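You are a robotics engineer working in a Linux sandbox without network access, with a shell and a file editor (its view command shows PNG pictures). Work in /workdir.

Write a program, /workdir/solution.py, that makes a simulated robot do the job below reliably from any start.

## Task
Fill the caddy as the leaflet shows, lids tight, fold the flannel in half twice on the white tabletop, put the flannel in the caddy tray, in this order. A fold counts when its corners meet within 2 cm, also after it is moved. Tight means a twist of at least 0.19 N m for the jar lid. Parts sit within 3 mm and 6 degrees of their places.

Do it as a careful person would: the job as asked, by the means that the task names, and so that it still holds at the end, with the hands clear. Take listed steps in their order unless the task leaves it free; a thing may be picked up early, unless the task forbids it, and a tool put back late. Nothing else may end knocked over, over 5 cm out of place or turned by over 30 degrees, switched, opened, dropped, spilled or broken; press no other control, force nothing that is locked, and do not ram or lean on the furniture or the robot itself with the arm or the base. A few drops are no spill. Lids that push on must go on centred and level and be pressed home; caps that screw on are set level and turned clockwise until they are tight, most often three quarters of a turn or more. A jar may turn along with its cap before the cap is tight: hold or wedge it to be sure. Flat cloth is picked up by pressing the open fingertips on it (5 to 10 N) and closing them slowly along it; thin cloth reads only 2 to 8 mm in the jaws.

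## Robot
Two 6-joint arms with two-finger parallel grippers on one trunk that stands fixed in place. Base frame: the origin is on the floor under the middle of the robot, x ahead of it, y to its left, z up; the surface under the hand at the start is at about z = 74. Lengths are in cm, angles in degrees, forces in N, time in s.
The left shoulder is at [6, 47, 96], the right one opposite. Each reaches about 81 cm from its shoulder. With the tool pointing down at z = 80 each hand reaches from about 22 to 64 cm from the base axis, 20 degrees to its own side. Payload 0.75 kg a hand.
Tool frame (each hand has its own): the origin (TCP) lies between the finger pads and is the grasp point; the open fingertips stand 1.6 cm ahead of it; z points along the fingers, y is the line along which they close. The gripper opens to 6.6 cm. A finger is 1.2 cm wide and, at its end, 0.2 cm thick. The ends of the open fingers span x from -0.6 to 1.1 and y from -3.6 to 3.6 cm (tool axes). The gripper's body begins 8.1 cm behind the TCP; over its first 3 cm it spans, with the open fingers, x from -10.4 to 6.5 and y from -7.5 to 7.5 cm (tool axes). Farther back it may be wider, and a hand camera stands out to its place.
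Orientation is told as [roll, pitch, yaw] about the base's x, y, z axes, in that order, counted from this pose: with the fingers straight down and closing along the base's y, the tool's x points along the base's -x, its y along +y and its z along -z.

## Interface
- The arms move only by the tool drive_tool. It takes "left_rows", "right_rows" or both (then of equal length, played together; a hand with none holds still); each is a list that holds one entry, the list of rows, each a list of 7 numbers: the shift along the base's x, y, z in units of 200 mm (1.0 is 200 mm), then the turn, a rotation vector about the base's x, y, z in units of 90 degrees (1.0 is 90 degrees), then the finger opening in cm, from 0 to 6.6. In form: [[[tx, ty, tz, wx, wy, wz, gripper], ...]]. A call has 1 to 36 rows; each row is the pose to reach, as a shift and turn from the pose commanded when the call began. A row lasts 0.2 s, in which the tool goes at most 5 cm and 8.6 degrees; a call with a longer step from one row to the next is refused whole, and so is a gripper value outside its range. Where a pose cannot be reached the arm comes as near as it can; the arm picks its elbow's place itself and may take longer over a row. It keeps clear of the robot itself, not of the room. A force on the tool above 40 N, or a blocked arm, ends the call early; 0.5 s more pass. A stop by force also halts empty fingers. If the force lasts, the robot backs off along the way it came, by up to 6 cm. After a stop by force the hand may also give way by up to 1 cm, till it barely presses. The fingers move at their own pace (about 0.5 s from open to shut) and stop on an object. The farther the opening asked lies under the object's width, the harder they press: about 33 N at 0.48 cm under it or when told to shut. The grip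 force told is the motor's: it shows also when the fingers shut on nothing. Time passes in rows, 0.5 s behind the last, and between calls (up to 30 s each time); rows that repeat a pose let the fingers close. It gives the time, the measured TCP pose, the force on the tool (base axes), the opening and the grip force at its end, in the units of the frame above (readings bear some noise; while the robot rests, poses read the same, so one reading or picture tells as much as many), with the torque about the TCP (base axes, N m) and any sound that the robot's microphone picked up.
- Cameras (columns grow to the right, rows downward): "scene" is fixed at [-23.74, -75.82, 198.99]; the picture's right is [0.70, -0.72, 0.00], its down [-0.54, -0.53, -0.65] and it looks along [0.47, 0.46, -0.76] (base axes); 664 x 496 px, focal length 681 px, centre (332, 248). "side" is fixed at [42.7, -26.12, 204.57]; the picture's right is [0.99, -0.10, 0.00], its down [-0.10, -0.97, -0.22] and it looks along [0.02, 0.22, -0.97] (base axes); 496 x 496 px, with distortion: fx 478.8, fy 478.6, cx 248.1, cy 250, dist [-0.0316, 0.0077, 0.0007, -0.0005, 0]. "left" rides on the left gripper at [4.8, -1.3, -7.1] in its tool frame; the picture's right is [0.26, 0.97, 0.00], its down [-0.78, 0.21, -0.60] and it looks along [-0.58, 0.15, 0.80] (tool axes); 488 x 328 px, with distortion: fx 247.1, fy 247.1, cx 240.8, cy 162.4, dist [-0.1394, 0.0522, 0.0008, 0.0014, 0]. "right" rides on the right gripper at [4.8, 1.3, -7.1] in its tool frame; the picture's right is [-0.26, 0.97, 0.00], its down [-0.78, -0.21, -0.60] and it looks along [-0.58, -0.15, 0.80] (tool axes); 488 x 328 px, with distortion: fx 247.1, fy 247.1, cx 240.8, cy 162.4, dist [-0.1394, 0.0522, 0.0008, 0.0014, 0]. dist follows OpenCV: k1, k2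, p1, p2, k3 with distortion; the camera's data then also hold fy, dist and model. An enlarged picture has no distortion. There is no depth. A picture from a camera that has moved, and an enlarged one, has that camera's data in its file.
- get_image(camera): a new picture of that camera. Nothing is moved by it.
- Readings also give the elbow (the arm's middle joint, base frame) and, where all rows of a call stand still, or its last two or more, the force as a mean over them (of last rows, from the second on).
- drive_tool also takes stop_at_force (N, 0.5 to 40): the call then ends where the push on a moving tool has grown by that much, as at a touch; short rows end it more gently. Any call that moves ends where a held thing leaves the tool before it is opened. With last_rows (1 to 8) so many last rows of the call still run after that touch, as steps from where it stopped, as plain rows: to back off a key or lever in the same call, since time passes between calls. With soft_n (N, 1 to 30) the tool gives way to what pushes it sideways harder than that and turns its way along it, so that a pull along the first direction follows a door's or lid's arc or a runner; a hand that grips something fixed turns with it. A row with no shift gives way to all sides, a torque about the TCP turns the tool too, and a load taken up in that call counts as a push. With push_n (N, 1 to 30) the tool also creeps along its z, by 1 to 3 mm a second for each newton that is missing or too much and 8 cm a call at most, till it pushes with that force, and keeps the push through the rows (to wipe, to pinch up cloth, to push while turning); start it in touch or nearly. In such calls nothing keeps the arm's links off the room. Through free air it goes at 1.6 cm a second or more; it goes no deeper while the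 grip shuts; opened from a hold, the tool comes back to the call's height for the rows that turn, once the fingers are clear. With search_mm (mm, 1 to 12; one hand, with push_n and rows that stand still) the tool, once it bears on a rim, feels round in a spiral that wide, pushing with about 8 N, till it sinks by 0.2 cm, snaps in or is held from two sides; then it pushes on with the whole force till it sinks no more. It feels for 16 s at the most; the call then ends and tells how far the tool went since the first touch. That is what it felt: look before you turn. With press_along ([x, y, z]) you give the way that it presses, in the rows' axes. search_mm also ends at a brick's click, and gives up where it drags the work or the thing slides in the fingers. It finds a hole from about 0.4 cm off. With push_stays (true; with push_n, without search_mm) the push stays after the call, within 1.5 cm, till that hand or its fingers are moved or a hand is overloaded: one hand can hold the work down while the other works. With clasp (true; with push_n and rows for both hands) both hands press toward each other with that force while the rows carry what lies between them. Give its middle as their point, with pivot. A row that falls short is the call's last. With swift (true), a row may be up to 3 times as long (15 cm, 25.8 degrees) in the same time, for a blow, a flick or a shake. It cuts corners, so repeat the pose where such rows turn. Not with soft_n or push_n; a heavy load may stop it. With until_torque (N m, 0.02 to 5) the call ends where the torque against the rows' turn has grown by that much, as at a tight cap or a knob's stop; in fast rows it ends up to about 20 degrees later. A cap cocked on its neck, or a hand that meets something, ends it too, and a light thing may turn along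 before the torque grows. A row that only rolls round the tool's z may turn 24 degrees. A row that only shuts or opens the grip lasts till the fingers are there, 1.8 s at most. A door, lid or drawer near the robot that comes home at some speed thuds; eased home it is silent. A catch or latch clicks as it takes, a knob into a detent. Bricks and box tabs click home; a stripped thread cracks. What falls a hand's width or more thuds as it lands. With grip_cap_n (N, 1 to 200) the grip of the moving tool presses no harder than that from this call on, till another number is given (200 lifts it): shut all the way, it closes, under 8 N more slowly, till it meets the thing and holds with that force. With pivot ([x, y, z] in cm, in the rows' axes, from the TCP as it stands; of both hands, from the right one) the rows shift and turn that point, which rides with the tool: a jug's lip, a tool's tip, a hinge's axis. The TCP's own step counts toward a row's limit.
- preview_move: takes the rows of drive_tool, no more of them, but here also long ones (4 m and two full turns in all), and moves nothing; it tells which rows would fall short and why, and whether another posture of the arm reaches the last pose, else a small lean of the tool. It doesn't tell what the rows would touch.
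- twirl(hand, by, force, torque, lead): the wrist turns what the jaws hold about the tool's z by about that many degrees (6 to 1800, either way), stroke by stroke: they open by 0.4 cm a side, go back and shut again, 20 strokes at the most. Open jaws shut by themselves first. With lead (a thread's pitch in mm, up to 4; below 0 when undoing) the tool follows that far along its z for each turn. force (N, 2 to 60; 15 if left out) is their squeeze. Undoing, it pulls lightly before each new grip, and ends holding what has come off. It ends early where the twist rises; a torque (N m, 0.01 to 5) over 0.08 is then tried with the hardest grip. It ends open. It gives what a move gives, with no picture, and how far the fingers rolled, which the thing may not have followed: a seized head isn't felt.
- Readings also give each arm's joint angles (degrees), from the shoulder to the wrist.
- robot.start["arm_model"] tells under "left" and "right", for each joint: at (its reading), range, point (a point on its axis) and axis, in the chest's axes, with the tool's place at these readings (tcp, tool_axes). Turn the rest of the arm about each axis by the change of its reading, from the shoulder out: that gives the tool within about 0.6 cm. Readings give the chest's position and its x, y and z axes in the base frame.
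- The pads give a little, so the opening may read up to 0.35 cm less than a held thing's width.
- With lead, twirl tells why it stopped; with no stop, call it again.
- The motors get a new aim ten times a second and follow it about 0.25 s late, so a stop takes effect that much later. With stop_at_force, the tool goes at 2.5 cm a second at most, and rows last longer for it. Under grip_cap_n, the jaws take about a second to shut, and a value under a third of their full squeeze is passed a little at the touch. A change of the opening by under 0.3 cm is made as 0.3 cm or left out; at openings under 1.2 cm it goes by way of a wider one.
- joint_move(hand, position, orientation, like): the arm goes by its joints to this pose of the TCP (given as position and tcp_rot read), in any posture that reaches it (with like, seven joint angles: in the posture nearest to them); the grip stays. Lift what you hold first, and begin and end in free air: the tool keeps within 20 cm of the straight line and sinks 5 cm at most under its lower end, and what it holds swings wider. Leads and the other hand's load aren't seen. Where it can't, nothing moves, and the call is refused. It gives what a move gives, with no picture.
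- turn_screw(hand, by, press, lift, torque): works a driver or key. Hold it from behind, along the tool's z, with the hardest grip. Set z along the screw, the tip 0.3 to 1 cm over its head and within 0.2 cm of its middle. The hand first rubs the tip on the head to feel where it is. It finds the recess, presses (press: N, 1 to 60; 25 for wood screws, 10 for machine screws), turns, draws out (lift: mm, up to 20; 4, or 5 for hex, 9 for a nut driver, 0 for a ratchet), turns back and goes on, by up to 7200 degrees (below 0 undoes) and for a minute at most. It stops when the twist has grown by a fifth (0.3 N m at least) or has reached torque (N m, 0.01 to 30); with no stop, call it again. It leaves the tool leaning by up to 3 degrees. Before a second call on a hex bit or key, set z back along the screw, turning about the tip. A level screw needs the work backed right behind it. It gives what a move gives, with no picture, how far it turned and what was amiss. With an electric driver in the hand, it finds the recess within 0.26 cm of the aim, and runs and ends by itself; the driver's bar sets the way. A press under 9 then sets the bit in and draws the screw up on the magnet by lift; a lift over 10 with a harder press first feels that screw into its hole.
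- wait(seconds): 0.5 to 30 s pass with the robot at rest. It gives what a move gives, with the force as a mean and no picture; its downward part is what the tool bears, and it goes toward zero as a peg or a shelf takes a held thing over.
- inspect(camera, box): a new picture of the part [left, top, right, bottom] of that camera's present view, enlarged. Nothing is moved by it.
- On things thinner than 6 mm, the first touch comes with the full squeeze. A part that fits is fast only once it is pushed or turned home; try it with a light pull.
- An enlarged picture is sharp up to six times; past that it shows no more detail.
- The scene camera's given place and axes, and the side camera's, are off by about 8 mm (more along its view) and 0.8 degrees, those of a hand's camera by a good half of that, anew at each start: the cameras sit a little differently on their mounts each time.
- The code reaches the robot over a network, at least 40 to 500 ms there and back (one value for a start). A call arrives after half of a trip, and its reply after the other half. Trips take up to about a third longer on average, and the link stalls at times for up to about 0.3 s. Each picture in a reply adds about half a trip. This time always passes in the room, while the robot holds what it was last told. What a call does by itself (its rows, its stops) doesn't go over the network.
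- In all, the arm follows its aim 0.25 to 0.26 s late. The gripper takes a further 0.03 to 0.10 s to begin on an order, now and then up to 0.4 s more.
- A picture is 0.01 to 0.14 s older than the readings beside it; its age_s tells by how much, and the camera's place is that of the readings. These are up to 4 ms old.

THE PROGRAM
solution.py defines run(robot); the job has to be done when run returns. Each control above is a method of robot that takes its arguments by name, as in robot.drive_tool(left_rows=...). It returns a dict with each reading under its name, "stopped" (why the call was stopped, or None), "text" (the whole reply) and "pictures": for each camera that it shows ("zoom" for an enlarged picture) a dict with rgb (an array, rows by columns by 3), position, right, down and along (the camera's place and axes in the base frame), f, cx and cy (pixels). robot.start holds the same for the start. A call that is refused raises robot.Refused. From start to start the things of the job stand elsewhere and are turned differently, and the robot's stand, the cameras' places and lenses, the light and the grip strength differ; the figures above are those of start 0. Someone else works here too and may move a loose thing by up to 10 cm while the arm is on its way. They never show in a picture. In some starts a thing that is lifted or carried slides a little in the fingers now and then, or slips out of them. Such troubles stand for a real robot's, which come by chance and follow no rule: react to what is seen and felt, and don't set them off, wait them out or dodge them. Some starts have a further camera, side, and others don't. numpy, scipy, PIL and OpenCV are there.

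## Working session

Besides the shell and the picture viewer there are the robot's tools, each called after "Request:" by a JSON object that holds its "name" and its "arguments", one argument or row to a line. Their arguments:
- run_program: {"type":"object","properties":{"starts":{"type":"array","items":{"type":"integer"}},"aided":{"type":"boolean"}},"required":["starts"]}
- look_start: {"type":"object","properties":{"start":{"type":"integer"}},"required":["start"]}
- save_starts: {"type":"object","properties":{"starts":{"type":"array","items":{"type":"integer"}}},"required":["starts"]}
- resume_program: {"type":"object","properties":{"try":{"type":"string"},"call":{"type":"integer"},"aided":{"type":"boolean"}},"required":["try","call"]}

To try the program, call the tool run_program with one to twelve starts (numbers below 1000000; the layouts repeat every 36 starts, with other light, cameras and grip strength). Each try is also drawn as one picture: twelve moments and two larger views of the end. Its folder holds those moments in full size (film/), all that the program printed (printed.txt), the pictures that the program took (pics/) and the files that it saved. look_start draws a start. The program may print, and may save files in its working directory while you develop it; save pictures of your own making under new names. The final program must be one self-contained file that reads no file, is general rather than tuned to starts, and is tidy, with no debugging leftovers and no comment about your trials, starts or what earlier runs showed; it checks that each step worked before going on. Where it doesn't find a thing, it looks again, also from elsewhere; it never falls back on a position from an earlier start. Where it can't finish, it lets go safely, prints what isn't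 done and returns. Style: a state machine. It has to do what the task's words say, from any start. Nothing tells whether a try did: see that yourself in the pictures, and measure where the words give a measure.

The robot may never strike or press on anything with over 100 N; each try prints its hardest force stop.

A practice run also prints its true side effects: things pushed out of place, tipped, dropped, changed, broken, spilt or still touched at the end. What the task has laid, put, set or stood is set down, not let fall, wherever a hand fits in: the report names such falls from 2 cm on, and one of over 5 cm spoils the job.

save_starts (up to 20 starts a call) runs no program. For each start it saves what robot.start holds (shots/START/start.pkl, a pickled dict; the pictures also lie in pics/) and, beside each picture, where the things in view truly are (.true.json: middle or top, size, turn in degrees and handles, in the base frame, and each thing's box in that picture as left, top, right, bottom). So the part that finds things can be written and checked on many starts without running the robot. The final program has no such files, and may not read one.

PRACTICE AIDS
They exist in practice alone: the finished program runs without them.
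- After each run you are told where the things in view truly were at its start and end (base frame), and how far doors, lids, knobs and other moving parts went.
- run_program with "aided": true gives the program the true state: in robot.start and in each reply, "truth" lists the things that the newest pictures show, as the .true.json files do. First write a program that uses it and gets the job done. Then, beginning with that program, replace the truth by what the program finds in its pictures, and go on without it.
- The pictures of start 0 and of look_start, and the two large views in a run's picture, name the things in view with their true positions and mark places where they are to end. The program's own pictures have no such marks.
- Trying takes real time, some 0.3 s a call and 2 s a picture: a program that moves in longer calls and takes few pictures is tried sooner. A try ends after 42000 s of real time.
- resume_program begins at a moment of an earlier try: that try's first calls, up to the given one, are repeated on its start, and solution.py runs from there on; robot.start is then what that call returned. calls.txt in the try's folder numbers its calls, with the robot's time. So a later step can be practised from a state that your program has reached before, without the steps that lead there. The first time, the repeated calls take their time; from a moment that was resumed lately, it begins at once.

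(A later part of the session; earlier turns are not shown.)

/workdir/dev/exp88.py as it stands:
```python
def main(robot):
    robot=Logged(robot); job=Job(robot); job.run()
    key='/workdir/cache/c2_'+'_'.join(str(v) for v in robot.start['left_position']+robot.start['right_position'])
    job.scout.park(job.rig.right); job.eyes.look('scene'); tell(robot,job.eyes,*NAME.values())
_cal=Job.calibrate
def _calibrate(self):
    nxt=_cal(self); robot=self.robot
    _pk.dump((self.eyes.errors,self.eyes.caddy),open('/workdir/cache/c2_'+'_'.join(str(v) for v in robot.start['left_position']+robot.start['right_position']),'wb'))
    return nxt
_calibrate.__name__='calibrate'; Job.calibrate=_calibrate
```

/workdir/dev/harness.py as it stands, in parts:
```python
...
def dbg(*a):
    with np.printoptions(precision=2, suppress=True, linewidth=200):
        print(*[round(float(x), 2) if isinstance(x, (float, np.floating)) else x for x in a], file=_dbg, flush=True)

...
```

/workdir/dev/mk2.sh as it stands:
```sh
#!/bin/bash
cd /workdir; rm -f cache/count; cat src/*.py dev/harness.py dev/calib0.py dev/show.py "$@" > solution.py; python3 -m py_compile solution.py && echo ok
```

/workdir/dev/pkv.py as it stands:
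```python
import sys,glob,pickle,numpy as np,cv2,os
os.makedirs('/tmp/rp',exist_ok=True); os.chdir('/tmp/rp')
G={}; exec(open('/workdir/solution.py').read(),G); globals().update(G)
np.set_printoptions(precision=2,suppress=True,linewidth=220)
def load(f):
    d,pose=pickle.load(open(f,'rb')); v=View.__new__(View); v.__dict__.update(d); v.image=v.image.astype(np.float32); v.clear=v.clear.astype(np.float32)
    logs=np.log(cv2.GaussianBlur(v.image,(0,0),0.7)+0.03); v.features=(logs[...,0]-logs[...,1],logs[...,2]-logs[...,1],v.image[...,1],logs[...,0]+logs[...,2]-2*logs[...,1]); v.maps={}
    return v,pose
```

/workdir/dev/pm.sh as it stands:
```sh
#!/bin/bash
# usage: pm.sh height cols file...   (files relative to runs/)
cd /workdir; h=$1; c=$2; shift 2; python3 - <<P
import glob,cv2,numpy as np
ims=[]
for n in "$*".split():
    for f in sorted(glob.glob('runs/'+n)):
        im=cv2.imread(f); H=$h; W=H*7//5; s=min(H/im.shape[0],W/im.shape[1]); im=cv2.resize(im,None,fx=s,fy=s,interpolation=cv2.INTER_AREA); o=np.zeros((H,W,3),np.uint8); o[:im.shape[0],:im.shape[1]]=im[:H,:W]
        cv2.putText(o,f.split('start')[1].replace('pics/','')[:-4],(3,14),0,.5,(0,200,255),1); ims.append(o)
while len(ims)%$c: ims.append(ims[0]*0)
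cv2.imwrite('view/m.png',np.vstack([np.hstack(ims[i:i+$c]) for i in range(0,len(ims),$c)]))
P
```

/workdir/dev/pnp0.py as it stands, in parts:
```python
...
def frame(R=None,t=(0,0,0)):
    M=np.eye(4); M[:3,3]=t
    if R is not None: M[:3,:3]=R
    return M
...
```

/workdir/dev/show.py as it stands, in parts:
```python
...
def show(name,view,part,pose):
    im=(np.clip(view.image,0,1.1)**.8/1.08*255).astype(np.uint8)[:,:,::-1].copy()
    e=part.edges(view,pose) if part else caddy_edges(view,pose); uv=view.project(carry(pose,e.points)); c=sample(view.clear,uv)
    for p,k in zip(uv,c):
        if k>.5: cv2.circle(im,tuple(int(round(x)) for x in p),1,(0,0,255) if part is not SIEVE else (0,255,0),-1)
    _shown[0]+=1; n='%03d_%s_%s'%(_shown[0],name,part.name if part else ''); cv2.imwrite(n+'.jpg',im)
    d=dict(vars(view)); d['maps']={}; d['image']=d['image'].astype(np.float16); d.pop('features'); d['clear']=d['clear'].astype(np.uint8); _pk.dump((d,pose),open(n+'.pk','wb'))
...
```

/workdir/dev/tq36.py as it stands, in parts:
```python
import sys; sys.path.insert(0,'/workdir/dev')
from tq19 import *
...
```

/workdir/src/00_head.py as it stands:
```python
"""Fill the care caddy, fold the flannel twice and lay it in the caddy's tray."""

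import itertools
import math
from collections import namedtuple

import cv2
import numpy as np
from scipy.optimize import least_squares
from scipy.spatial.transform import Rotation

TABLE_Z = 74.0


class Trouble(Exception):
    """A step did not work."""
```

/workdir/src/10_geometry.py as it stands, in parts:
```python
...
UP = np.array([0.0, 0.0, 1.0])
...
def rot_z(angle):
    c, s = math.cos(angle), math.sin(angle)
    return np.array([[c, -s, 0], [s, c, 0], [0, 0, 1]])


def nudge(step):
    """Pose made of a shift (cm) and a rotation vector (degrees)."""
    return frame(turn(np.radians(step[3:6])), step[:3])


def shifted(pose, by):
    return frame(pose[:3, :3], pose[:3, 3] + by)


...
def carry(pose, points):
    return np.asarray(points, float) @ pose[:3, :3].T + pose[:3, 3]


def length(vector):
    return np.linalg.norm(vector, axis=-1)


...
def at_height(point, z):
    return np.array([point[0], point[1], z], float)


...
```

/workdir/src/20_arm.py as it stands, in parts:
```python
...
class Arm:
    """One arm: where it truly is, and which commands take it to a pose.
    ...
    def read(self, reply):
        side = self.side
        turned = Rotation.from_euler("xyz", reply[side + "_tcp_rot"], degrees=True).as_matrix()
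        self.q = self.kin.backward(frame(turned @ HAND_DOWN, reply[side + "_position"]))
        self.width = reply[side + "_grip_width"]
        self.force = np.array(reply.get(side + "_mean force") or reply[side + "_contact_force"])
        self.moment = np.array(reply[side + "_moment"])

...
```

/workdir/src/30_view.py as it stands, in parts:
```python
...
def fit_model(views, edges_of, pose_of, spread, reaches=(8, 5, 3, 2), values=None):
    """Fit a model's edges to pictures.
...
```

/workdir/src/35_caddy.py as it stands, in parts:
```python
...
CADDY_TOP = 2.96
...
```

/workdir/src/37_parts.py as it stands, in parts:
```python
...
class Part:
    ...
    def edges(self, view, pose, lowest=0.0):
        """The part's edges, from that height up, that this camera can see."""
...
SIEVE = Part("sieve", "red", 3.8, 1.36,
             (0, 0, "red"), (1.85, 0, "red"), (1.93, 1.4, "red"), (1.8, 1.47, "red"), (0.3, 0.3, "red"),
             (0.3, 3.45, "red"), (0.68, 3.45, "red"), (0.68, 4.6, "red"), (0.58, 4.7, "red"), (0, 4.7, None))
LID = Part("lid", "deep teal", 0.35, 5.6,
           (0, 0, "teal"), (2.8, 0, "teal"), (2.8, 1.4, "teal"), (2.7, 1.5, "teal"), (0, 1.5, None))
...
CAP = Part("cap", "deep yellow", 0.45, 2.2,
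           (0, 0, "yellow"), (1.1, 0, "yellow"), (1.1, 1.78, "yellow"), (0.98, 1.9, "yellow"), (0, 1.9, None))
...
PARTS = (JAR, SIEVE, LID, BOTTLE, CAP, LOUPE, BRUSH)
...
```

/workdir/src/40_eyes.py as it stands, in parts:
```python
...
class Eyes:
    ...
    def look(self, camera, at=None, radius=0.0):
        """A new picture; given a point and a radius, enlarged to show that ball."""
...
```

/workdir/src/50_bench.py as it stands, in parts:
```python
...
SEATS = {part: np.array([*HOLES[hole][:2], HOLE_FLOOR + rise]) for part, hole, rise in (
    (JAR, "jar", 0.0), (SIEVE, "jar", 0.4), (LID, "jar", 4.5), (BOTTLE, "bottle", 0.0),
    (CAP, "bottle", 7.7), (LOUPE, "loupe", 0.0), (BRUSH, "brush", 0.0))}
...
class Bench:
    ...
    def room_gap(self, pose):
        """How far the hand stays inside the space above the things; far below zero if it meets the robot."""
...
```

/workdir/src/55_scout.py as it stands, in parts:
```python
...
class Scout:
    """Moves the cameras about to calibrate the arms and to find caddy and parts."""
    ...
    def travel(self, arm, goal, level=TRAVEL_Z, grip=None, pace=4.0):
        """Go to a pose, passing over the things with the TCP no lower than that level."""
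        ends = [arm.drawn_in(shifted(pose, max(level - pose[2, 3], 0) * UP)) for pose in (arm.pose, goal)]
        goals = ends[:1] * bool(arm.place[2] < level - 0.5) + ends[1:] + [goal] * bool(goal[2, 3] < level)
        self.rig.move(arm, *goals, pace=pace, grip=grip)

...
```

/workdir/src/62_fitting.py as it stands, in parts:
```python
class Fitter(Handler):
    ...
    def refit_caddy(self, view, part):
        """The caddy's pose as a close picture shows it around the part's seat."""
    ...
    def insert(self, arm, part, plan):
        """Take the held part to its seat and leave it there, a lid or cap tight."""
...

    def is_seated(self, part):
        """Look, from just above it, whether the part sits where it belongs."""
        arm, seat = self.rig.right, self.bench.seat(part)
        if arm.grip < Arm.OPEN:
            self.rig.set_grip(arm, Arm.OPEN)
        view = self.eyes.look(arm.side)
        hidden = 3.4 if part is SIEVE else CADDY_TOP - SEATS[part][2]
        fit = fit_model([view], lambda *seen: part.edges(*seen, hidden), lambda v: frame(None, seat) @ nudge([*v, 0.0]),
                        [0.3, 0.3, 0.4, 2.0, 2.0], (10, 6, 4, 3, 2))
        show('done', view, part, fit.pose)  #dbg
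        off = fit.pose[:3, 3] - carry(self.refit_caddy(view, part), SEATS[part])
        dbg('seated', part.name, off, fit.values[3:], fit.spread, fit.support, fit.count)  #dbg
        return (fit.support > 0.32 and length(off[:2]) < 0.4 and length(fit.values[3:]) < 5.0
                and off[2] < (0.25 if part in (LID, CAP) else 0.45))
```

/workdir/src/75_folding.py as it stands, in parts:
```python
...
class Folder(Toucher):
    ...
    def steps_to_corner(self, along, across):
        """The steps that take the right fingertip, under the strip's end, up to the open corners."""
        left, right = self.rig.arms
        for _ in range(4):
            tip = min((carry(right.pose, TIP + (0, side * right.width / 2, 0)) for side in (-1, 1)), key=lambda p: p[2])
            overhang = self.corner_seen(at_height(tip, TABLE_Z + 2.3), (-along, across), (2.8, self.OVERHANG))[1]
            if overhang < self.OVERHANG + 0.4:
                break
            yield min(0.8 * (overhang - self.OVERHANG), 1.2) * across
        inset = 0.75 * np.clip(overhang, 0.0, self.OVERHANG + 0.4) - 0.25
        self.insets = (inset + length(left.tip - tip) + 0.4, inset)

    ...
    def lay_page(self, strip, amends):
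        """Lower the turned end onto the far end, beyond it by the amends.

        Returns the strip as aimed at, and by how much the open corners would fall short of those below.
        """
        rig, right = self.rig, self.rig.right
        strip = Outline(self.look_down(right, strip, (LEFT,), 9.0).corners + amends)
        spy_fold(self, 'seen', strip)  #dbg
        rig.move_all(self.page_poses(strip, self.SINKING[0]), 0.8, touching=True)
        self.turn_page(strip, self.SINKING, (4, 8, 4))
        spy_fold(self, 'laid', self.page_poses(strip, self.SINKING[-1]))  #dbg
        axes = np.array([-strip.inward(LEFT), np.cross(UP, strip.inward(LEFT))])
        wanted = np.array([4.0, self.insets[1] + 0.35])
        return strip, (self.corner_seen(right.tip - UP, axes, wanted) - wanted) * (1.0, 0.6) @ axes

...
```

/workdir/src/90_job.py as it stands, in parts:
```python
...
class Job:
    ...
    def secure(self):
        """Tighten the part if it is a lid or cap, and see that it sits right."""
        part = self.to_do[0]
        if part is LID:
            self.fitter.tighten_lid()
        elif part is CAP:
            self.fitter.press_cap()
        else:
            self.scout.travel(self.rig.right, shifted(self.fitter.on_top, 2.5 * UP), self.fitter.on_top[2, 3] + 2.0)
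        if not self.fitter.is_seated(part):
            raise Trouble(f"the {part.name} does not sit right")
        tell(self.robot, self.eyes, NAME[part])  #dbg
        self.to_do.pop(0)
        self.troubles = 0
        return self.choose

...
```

View /workdir/view/m.png

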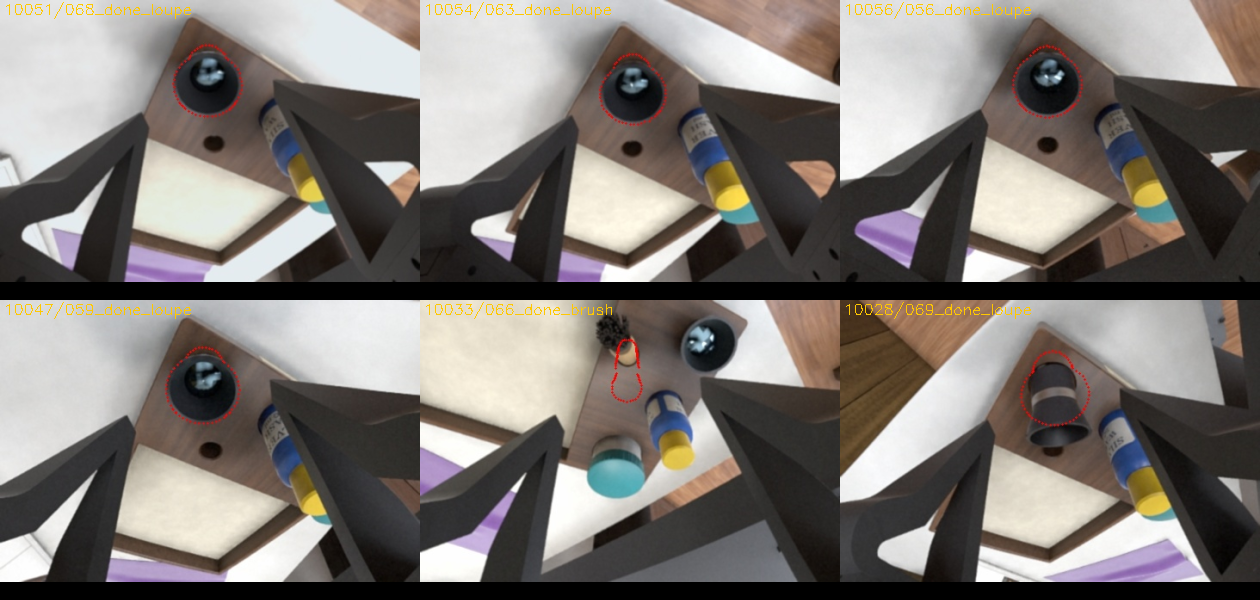

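```bash
cd /workdir && python3 - <<'P'
p='src/62_fitting.py'; s=open(p).read()
i=s.index("    def is_seated(self, part):")
s=s[:i]+'''    def shows_seated(self, view, part):
        seat = carry(self.refit_caddy(copy.deepcopy(view), part), SEATS[part])
        hidden = 3.4 if part is SIEVE else CADDY_TOP - SEATS[part][2]
        fit = max((fit_model([view], lambda *seen: part.edges(*seen, hidden),
                             lambda v: frame(None, seat) @ nudge([*v, 0.0]), [0.3, 0.3, 0.4, 2.0, 2.0], reaches)
                   for reaches in ((10, 6, 4, 3, 2), (4, 3, 2))), key=merit)
        show('done', view, part, fit.pose)  #dbg
        off = fit.pose[:3, 3] - seat
        dbg('seated', part.name, off, fit.values[3:], fit.spread, fit.support, fit.count)  #dbg
        return (fit.support > 0.3 and length(off[:2]) < 0.4 and length(fit.values[3:]) < 5.0
                and off[2] < (0.25 if part in (LID, CAP) else 0.45))

    def is_seated(self, part):
        """Look whether the part sits where it belongs: from just above it and, in doubt, from other sides."""
        arm, high = self.rig.right, at_height(self.on_top[:3, 3], Scout.TRAVEL_Z)
        others = [frame(rot_z(angle) @ self.on_top[:3, :3], high) for angle in np.radians([-50, 50, 100, -100])]
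        for pose in [shifted(self.on_top, 2.7 * UP)] + [pose for pose in others
                                                        if arm.reaches(pose, 20) and self.bench.room_gap(pose) > 0]:
            self.scout.travel(arm, pose, pose[2, 3], Arm.OPEN)
            if self.shows_seated(self.eyes.look(arm.side), part):
                return True
        return False
'''
open(p,'w').write(s)
p='src/90_job.py'; s=open(p).read()
s=s.replace("""        else:
            self.scout.travel(self.rig.right, shifted(self.fitter.on_top, 2.5 * UP), self.fitter.on_top[2, 3] + 2.0)
""","")
open(p,'w').write(s)
p='src/00_head.py'; s=open(p).read()
s=s.replace("import itertools","import copy\nimport itertools")
open(p,'w').write(s)
P
cat src/00_head.py; sed -n 148,238p src/20_arm.py; grep -E "UNDER|STRIP" runs/16[12]_*/debug.txt runs/172_*/debug.txt | awk '$1~/STRIP/ || $3<0.8' | cut -c6-250
```

```text
"""Fill the care caddy, fold the flannel twice and lay it in the caddy's tray."""

import copy
import itertools
import math
from collections import namedtuple

import cv2
import numpy as np
from scipy.optimize import least_squares
from scipy.spatial.transform import Rotation

TABLE_Z = 74.0


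class Trouble(Exception):
    """A step did not work."""
    def call(self, name, **arguments):
        aims = [arm.q + arm.lag for arm in self.arms]
        reply = getattr(self.robot, name)(**arguments)
        for arm, aim in zip(self.arms, aims):
            arm.read(reply)
            arm.lag = aim - arm.q
        return reply

    def play(self, commands, grips=None, **options):
        """Send joint commands ({arm: one a row}); returns why the arms stopped early, or None."""
        arms = list(commands)
        count = max(len(commands[arm]) for arm in arms)
        tracks = {}
        for arm in arms:
            grip = np.atleast_1d((grips or {}).get(arm, arm.grip))
            tracks[arm] = np.array([np.append(commands[arm][min(k, len(commands[arm]) - 1)],
                                              grip[min(k, len(grip) - 1)]) for k in range(count)])
        tracks = self.subdivide(tracks)
        while len(tracks[arms[0]]):
            rows = {arm: self.rows(arm, tracks[arm][:36]) for arm in arms}
            count = min(len(some) for some in rows.values())
            reply = self.call("drive_tool", **{arm.side + "_rows": [rows[arm][:count]] for arm in arms},
                              **options)
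            for arm in arms:
                arm.grip = float(tracks[arm][count - 1, 6])
                arm.lag = tracks[arm][count - 1, :6] - arm.q
                tracks[arm] = tracks[arm][count:]
            if reply["stopped"]:
                for arm in arms:
                    arm.lag = np.zeros(6)
                return reply["stopped"]
            if "out of reach" in reply["text"]:
                for arm in arms:
                    arm.lag = arm.slack(arm.q)[0]
                return "a hand is out of reach"
        return None

    @staticmethod
    def subdivide(tracks):
        """Put in rows wherever a step would be longer than the robot takes."""
        last = {arm: np.append(arm.q + arm.lag, tracks[arm][0, 6]) for arm in tracks}
        result = {arm: [] for arm in tracks}
        for rows in zip(*tracks.values()):
            need = 1
            for arm, row in zip(tracks, rows):
                step = inverse(arm.kin.forward(last[arm])) @ arm.kin.forward(row)
                need = max(need, math.ceil(length(step[:3, 3]) / 4.6),
                           math.ceil(math.degrees(length(turn_of(step[:3, :3]))) / 8.0))
            for arm, row in zip(tracks, rows):
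                result[arm] += list(np.linspace(last[arm], row, need + 1)[1:])
                last[arm] = row
        return {arm: np.array(rows) for arm, rows in result.items()}

    @staticmethod
    def rows(arm, track):
        """The track's first rows, as far as they stay within a half turn."""
        base, rows = arm.kin.forward(arm.q + arm.lag), []
        for row in track:
            pose = arm.kin.forward(row)
            turned = np.degrees(turn_of(pose[:3, :3] @ base[:3, :3].T))
            if length(turned) > 170:
                break
            rows.append([float(v) for v in (*(pose[:3, 3] - base[:3, 3]) / 20, *turned / 90,
                                            np.clip(row[6], 0, Arm.OPEN))])
        return rows

    def follow(self, paths, grips=None, touching=False, **options):
        """Run joint paths ({arm: path}); a stop is a trouble."""
        stop = self.play({arm: arm.commands(path) for arm, path in paths.items()}, grips, **options)
        if stop:
            raise Trouble(stop)
        if not touching:
            for arm in paths:
                arm.relax(0.6)

    def move(self, arm, *goals, pace=3.5, grip=None, touching=False):
        self.follow({arm: arm.route(goals, pace)}, None if grip is None else {arm: grip}, touching)

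    def move_all(self, goals, pace=3.5, grip=None, touching=False):
        """Move the hands at once, each to its goal ({arm: pose})."""
        self.follow({arm: arm.line(goal, pace) for arm, goal in goals.items()},
                    None if grip is None else dict.fromkeys(goals, grip), touching)

    def settle(self, arm, goal, tip=0.0, within=0.05, tries=6):
        """Correct the hand until the point that far ahead of the TCP is on its goal."""
        for attempt in range(tries + 1):
            miss = carry(goal, tip * UP) - carry(arm.pose, tip * UP)
            if (length(miss[:2]) < within and abs(miss[2]) < 3 * within) or arm.force[2] > 18 or attempt == tries:
                return length(miss[:2])
            self.follow({arm: arm.line(goal, 1.0, least=3)})

162_start10036/debug.txt:UNDER cap 0.51
172_start10046/debug.txt:UNDER jar 0.19
172_start10046/debug.txt:STRIP [ 7.3 -7.7 -5.3] [26.45 24.05 79.89] [[27.1, 21.5, 76.0], [31.5, -7.2, 74.3], [61.2, -5.3, 74.1], [55.1, 23.8, 74.1]]
172_start10051/debug.txt:UNDER loupe 0.47
```

```bash
cd /workdir && python3 - <<'P'
import pickle,glob,numpy as np
for d in ['runs/172_start10046','runs/137_start3602']:
    st=pickle.load(open(d+'/log.pkl','rb'))[3]
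    T=st.get('truth')
    if isinstance(T,list): T={t['name']:t for t in T}
    print(T['flannel']); print(T['soaking jar'])
P
grep -vE "^(calib|misfit)" runs/172_start10046/debug.txt | head -30 | cut -c1-220; for r in 138 139 140; do grep -E "STRIP|TROUBLE|TRUE" runs/${r}_*/debug.txt | cut -c1-200; done; cat dev/exp84.py | cut -c1-250; ls runs/172_start10046 | head -20; dev/pm.sh 330 3 172_start10046/001_pick_jar.jpg 172_start10046/strip.jpg 172_start10046/002_hold_jar.jpg 172_start10046/003_hold_jar.jpg "140_start3602/strip.jpg" "139_start3602/strip.jpg"
```

```text
{'name': 'flannel', 'centre': [45.9, 6.4, 74.2], 'corners': [[62.1, -6.4, 74.1], [59.3, 22.1, 74.1], [29.5, 19.3, 74.4], [32.6, -9.2, 74.2]], 'top_z': 75.8, 'own_corners': [[29.5, 19.3, 74.4], [32.6, -9.2, 74.2], [62.1, -6.4, 74.1], [59.3, 22.1, 74.1]], 'lies_open': 0.97}
{'name': 'soaking jar', 'centre': [29.2, 21.6, 76.8], 'size': [5.2, 5.2, 5.6], 'yaw': -34.0, 'tilt': 0, 'foot_top_z': [74.0, 79.6]}
{'name': 'flannel', 'centre': [45.9, 6.4, 74.2], 'corners': [[62.1, -6.4, 74.1], [59.3, 22.1, 74.1], [29.5, 19.3, 74.4], [32.6, -9.2, 74.2]], 'top_z': 75.8, 'own_corners': [[29.5, 19.3, 74.4], [32.6, -9.2, 74.2], [62.1, -6.4, 74.1], [59.3, 22.1, 74.1]], 'lies_open': 0.97}
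{'name': 'soaking jar', 'centre': [29.2, 21.6, 76.8], 'size': [5.2, 5.2, 5.6], 'yaw': -34.0, 'tilt': 0, 'foot_top_z': [74.0, 79.6]}
caddy_view 0.94 201 [ 47.98 -28.84  -9.22] [0.06 0.03 0.22]
survey right 27 -5 {}
survey right 42 -5 {}
survey left 27 18 {'jar': 9.8, 'cap': 7.6, 'loupe': 6.2}
survey left 30 42 {'jar': 9.8, 'cap': 7.6, 'loupe': 6.2, 'sieve': 8.0, 'lid': 9.3, 'bottle': 6.1, 'brush': 8.5}
survey left 41 36 {'jar': 9.8, 'cap': 7.6, 'loupe': 6.2, 'sieve': 8.0, 'lid': 9.5, 'bottle': 9.4, 'brush': 8.5}
survey left 53 33 {'jar': 9.8, 'cap': 7.6, 'loupe': 6.2, 'sieve': 8.0, 'lid': 9.5, 'bottle': 9.4, 'brush': 8.5}
UNDER jar 0.19
pick left jar [ 1.8   0.   -0.83 -1.16] fit [-0.04 -0.04  0.1 ] 0.78 141
gripped 5.1 0.06 [-0.16  0.08 -0.24]
STRIP [ 7.3 -7.7 -5.3] [26.45 24.05 79.89] [[27.1, 21.5, 76.0], [31.5, -7.2, 74.3], [61.2, -5.3, 74.1], [55.1, 23.8, 74.1]]
hold jar 5.1 [ 0.02  0.01 -0.12 -0.17 -2.65] [0.01 0.01 0.02 0.31 0.21] 0.57 81
hold jar 5.1 [-0.14  0.03  0.1   0.25  2.85] [0.01 0.01 0.02 0.32 0.23] 0.52 76
set_down 0.3 [ 0.9 -1.1 13.5]
pick right jar [1.8  0.   1.16 0.29] fit [-0.11 -0.02  0.37] 0.79 145
gripped 4.96 0.07 [-0.08  0.03  0.14]
hold jar 4.96 [-0.09 -0.08 -0.12  0.03 -1.04] [0.01 0.01 0.02 0.3  0.29] 0.73 107
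hold jar 4.96 [ 0.04  0.01 -0.23  0.23 -0.56] [0.03 0.02 0.03 0.39 0.4 ] 0.42 59
caddy_view 0.31 35 [ 49.55 -26.82  -6.31] [0.16 0.14 1.21]
unmoved 0.31 35 [-0.14  0.06  0.11]
hold jar 4.96 [-0.01  0.01 -0.02  0.2  -0.25] [0.03 0.02 0.03 0.42 0.47] 0.37 52
caddy_view 0.54 38 [ 56.52 -27.74  -6.82] [0.5  0.23 1.32]
hold jar 4.96 [ 0.01  0.01 -0.03  0.26  0.06] [0.02 0.02 0.03 0.4  0.37] 0.43 61
caddy_view 0.02 2 [ 51.17 -42.09  35.57] [0.34 1.27 5.88]
hold jar 4.96 [ 0.09 -0.05 -0.02  0.27  1.26] [0.02 0.01 0.03 0.36 0.35] 0.39 57
caddy_view 0.16 10 [ 58.43 -26.11   4.39] [0.65 0.45 3.11]
hold jar 4.96 [ 0.03 -0.03 -0.   -0.01  0.34] [0.03 0.02 0.03 0.41 0.45] 0.43 61
caddy_view 0.04 2 [ 44.84 -40.92  36.68] [0.49 1.21 5.63]
hold jar 4.96 [ 0.02 -0.02 -0.01  0.03  0.21] [0.02 0.02 0.03 0.42 0.44] 0.41 58
caddy_view 0.77 50 [ 48.8  -26.74  -6.21] [2.   0.16 1.34]
def main(raw):
    robot,job=resumed_job(raw,'137_start3602'); rig=job.rig; L,R=rig.arms; F=job.folder; L.grip=0.0; v=counter()
    R.lag=R.pressing(R.q+R.lag,16)-R.q
    def spy(s):
        jpg(s,job.eyes.look('left')); T=robot.truth; C=np.array(T['flannel']['own_corners']); dbg('>',s,L.force,R.force,R.width,C[0]-T['soaking jar']['centre'],T['soaking jar']['tilt'],length(C[0]-R.tip))
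    way=unit(at_height(L.place-R.place,0)); spy('begin')
    hold={R:R.pressing(R.q+R.lag,-8)}; F.shut(hold); spy('shut')
    rig.press(L,L.pose,20); F.rise(hold,0.4); P=R.pose
    for k in range(1,9):
        stop=rig.play({R:R.commands(R.line(shifted(P,-1.5*k*way),.6))}); spy('pull%d'%k)
        T=robot.truth
        if stop or length((np.array(T['flannel']['own_corners'][0])-T['soaking jar']['centre']))>4.0 or length(R.force)>36: break
001_pick_jar.jpg
001_pick_jar.pk
002_hold_jar.jpg
002_hold_jar.pk
003_hold_jar.jpg
003_hold_jar.pk
004_pick_jar.jpg
004_pick_jar.pk
005_hold_jar.jpg
005_hold_jar.pk
006_hold_jar.jpg
006_hold_jar.pk
007_hold_jar.jpg
007_hold_jar.pk
008_hold_jar.jpg
008_hold_jar.pk
009_hold_jar.jpg
009_hold_jar.pk
010_hold_jar.jpg
010_hold_jar.pk
```

View /workdir/view/m.png

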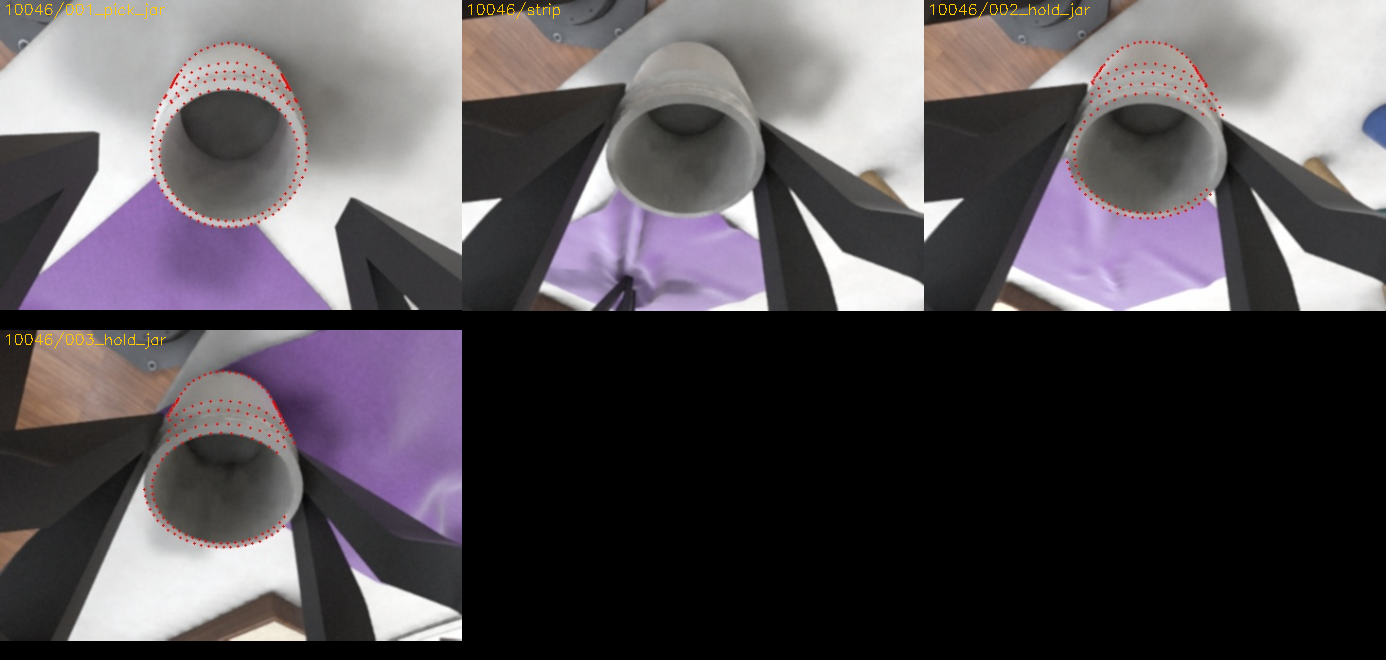

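```bash
cd /workdir && for r in 138 139 140; do echo == $r; cut -c1-170 runs/${r}_*/debug.txt | head -16; tail -n 12 runs/${r}_*/solution.py | grep -vE "^def|resumed_job|spy\(s\)|jpg\(s" | cut -c1-230 | tail -6; done
```

```text
== 138
> begin [-1.7  2.2  2.8] [ 0.6  1.7 13.2] 4.0 [ 0.3 -2.4 -2.4] [62.1 -6.5 74.1]
> shut [-1.12  1.46  2.63] [ 0.15  1.08 10.8 ] 0.2 [ 0.2 -2.4 -2.4] [57.5 -7.6 74.1]
> pull1 [ 6.3 -7.4 -5. ] [-0.3  0.1 10.6] 0.2 [ 0.2 -2.3 -2.5] [57.5 -7.6 74.1]
> pull2 [ 8.1 -8.1 -4.4] [-0.2  0.7 11.7] 0.2 [ 0.4 -2.4 -2.4] [57.7 -7.4 74.1]
> pull3 [ 7.6 -9.8 -4.5] [1.5 6.  9.7] 0.2 [ 0.5 -2.6 -2.2] [57.4 -7.1 74.1]
> pull4 [  7.8 -10.8  -2.1] [3.7 7.2 9.6] 0.2 [ 0.7 -2.8 -1.9] [57.  -6.8 74.1]
> end [ 5.  -5.4  1.6] [ 7.7 10.8 -4.3] 4.98 [ 0.7 -2.8 -1.9] [58.4 -6.4 74.1]
    rig.move(L,shifted(L.pose,0.8*UP),pace=.6,touching=True); P=L.pose
    for k in range(1,7):
        stop=rig.play({L:L.commands(L.line(shifted(P,1.3*k*way),.6))}); spy('pull%d'%k)
        T=robot.truth
        if stop or length((np.array(T['flannel']['own_corners'][0])-T['soaking jar']['centre'])[:2])>2.8 or length(L.force)>32: break
    F.play({R:[hold[R]]*8},{R:np.linspace(1,5,6)}); F.rise(hold,5); spy('end'); jpg('R',job.eyes.look('right'))
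== 139
survey right 27 -5 {}
survey right 42 -5 {'cap': 7.1}
survey left 27 18 {'cap': 7.6, 'jar': 9.8, 'bottle': 6.7, 'loupe': 6.6}
survey left 30 42 {'cap': 7.6, 'jar': 9.8, 'bottle': 6.7, 'loupe': 6.6, 'sieve': 8.7, 'lid': 9.2, 'brush': 6.9}
survey left 41 36 {'cap': 7.6, 'jar': 9.8, 'bottle': 9.4, 'loupe': 6.6, 'sieve': 8.7, 'lid': 9.5, 'brush': 7.1}
survey left 53 33 {'cap': 7.6, 'jar': 9.8, 'bottle': 9.4, 'loupe': 6.6, 'sieve': 8.7, 'lid': 9.5, 'brush': 7.1}
UNDER jar 0.03
> pinch 0.22 [ 0.5 -2.4 -2.4] [29.5, 21.7, 76.9] 2 6.78
> arc 0.22 [ 0.6 -2.4  2.4] [27.2, 26.2, 76.6] 90 6.07
> up1 0.22 [ 0.6 -2.4  2.4] [27.2, 26.2, 76.6] 90 6.24
> up2 0.22 [ 0.7 -2.3  2.5] [27.9, 24.3, 76.7] 92 5.45
> up3 0.22 [ 0.5 -1.3  3.2] [28.4, 22.9, 77.2] 110 5.32
> up4 0.22 [0.1 0.  3.5] [29.0, 21.1, 78.1] 132 5.21
> up5 0.22 [0.1 0.  3.5] [29.0, 21.1, 79.6] 131 5.25
> up6 0.22 [0.1 0.  3.5] [29.0, 21.1, 81.1] 131 5.27
    rot=hand_rotation(heading(way),math.radians(-10)); spot=wall+6*way
    F.come_over({L:resting_at(rot,spot+8*UP)},4.0); hold,_=F.land({L:(rot,spot+.1*UP)},4.0,7.0); F.shut(hold); spy('pinch')
    for a in (30,60,80): rig.move(L,fingertips_at(rot,wall+5.9*(math.cos(math.radians(a))*way+math.sin(math.radians(a))*UP)),pace=1.0)
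    spy('arc'); P=L.pose
    for k in range(1,7): rig.move(L,shifted(P,1.5*k*UP),pace=.8); spy('up%d'%k)
    zoom(F,'z',at=foot+5*UP,r=20); jpg('s',job.eyes.look('scene',foot+5*UP,20))
== 140
> begin [-1.7  2.2  2.8] [ 0.6  1.7 13.2] 4.0 [ 0.3 -2.4 -2.4] 0 21.24
> shut [-1.1   1.48  2.66] [ 1.61  2.89 11.01] 0.2 [ 0.3 -2.4 -2.4] 0 21.19
> pull1 [-2.1  1.7 16.7] [11.  17.5  1. ] 0.2 [ 0.3 -2.4 -2.4] 0 21.55
> pull2 [-1.4  2.7 17.5] [ 9.9 17.8  1.5] 0.2 [ 0.3 -2.4 -2.4] 0 22.36
> pull3 [-0.8  1.8 16.7] [ 8.9 18.5  1.6] 0.2 [ 0.3 -2.4 -2.4] 0 23.0
> pull4 [-0.9  1.5 16.6] [ 4.7 15.4 -1.9] 0.2 [ 0.3 -2.4 -2.4] 0 23.65
> pull5 [-0.5  0.5 13.8] [ 4.7 17.5  0. ] 0.2 [ 0.3 -2.4 -2.4] 0 24.04
> pull6 [ 1.3 -1.6 15.4] [-8.3  5.1  5.8] 0.2 [ 0.3 -2.4 -2.4] 0 24.31
> pull7 [ 2.  -1.1 13.8] [-18.4  -1.2  11.3] 0.2 [ 0.4 -2.3 -2.4] 0 24.43
> pull8 [ 1.6 -1.2 12.7] [-12.3  -9.7  11.4] 0.2 [  7.3 -24.7  -2.7] 0 15.68
    hold={R:R.pressing(R.q+R.lag,-8)}; F.shut(hold); spy('shut')
    rig.press(L,L.pose,20); F.rise(hold,0.4); P=R.pose
    for k in range(1,9):
        stop=rig.play({R:R.commands(R.line(shifted(P,-1.5*k*way),.6))}); spy('pull%d'%k)
        T=robot.truth
        if stop or length((np.array(T['flannel']['own_corners'][0])-T['soaking jar']['centre']))>4.0 or length(R.force)>36: break
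```

```bash
cd /workdir && sed -i 's/inset = 0.75 \* np.clip(overhang, 0.0, self.OVERHANG + 0.4) - 0.25/inset = 0.75 * np.clip(overhang, 0.0, self.OVERHANG + 0.4)/; s/wanted = np.array(\[4.0, self.insets\[1\] + 0.35\])/wanted = np.array([4.0, self.insets[1]])/' src/75_folding.py && dev/mk2.sh dev/exp88.py && cat > dev/tq37.py <<'P'
import sys; sys.path.insert(0,'/workdir/dev')
from pkv import *
import collections
D=collections.defaultdict(list)
for f in sorted(glob.glob('/workdir/runs/172_*/*done_*.pk')+glob.glob('/workdir/runs/161_*28/*done_loupe.pk')+glob.glob('/workdir/runs/162_*33/*done_brush.pk')[:2]):
    part=[p for p in PARTS if f.endswith(p.name+'.pk')][0]; n=int(os.path.basename(f)[:3])
    view,_=load(f)
    try: _,cad=load(os.path.dirname(f)+'/%03d_caddy_.pk'%(n+1))
    except Exception: continue
    seat=carry(cad,SEATS[part]); hidden=3.4 if part is SIEVE else CADDY_TOP-SEATS[part][2]
    fit=max((fit_model([view],lambda *s:part.edges(*s,hidden),lambda v:frame(None,seat)@nudge([*v,0.]),[.3,.3,.4,2,2],r) for r in((10,6,4,3,2),(4,3,2))),key=merit)
    off=fit.pose[:3,3]-seat; row=[length(off[:2]),off[2],length(fit.values[3:]),fit.support]
    if '172_' not in f or '10045' in f: print(f[-32:],np.array(row))
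    else: D[part.name].append(row)
for k,v in D.items(): print(k,np.min(v,0),np.max(v,0))
P
python3 dev/tq37.py
```

```text
ok
161_start10028/069_done_loupe.pk [0.   0.   0.01 0.02]
161_start10028/074_done_loupe.pk [ 0.11 -0.1   0.3   0.05]
161_start10028/079_done_loupe.pk [0.03 0.01 0.11 0.02]
162_start10033/071_done_brush.pk [ 0.04 -0.    0.15  0.19]
162_start10033/081_done_brush.pk [ 0.06 -0.    0.23  0.2 ]
s/172_start10045/006_done_jar.pk [ 0.08 -0.05  0.69  0.98]
s/172_start10045/011_done_jar.pk [ 0.07 -0.05  0.97  0.97]
s/172_start10045/016_done_jar.pk [ 0.08 -0.07  0.83  0.96]
s/172_start10045/021_done_jar.pk [ 0.08 -0.06  0.76  0.95]
s/172_start10045/026_done_jar.pk [ 0.07 -0.06  0.96  0.96]
s/172_start10045/031_done_jar.pk [ 0.09 -0.06  0.72  0.95]
jar [0.01 0.01 1.03 0.81] [0.11 0.11 1.86 0.96]
sieve [ 0.03 -0.1   0.09  1.  ] [0.16 0.15 0.55 1.  ]
lid [ 0.03 -0.03  0.12  0.92] [0.1  0.11 0.73 1.  ]
bottle [0.02 0.15 0.41 0.91] [0.13 0.34 1.   1.  ]
cap [ 0.02 -0.08  0.17  1.  ] [0.2  0.11 0.51 1.  ]
loupe [0.01 0.03 0.17 0.34] [0.11 0.16 0.86 0.96]
brush [ 0.02 -0.26  0.03  0.6 ] [ 0.09 -0.03  0.72  0.92]
```

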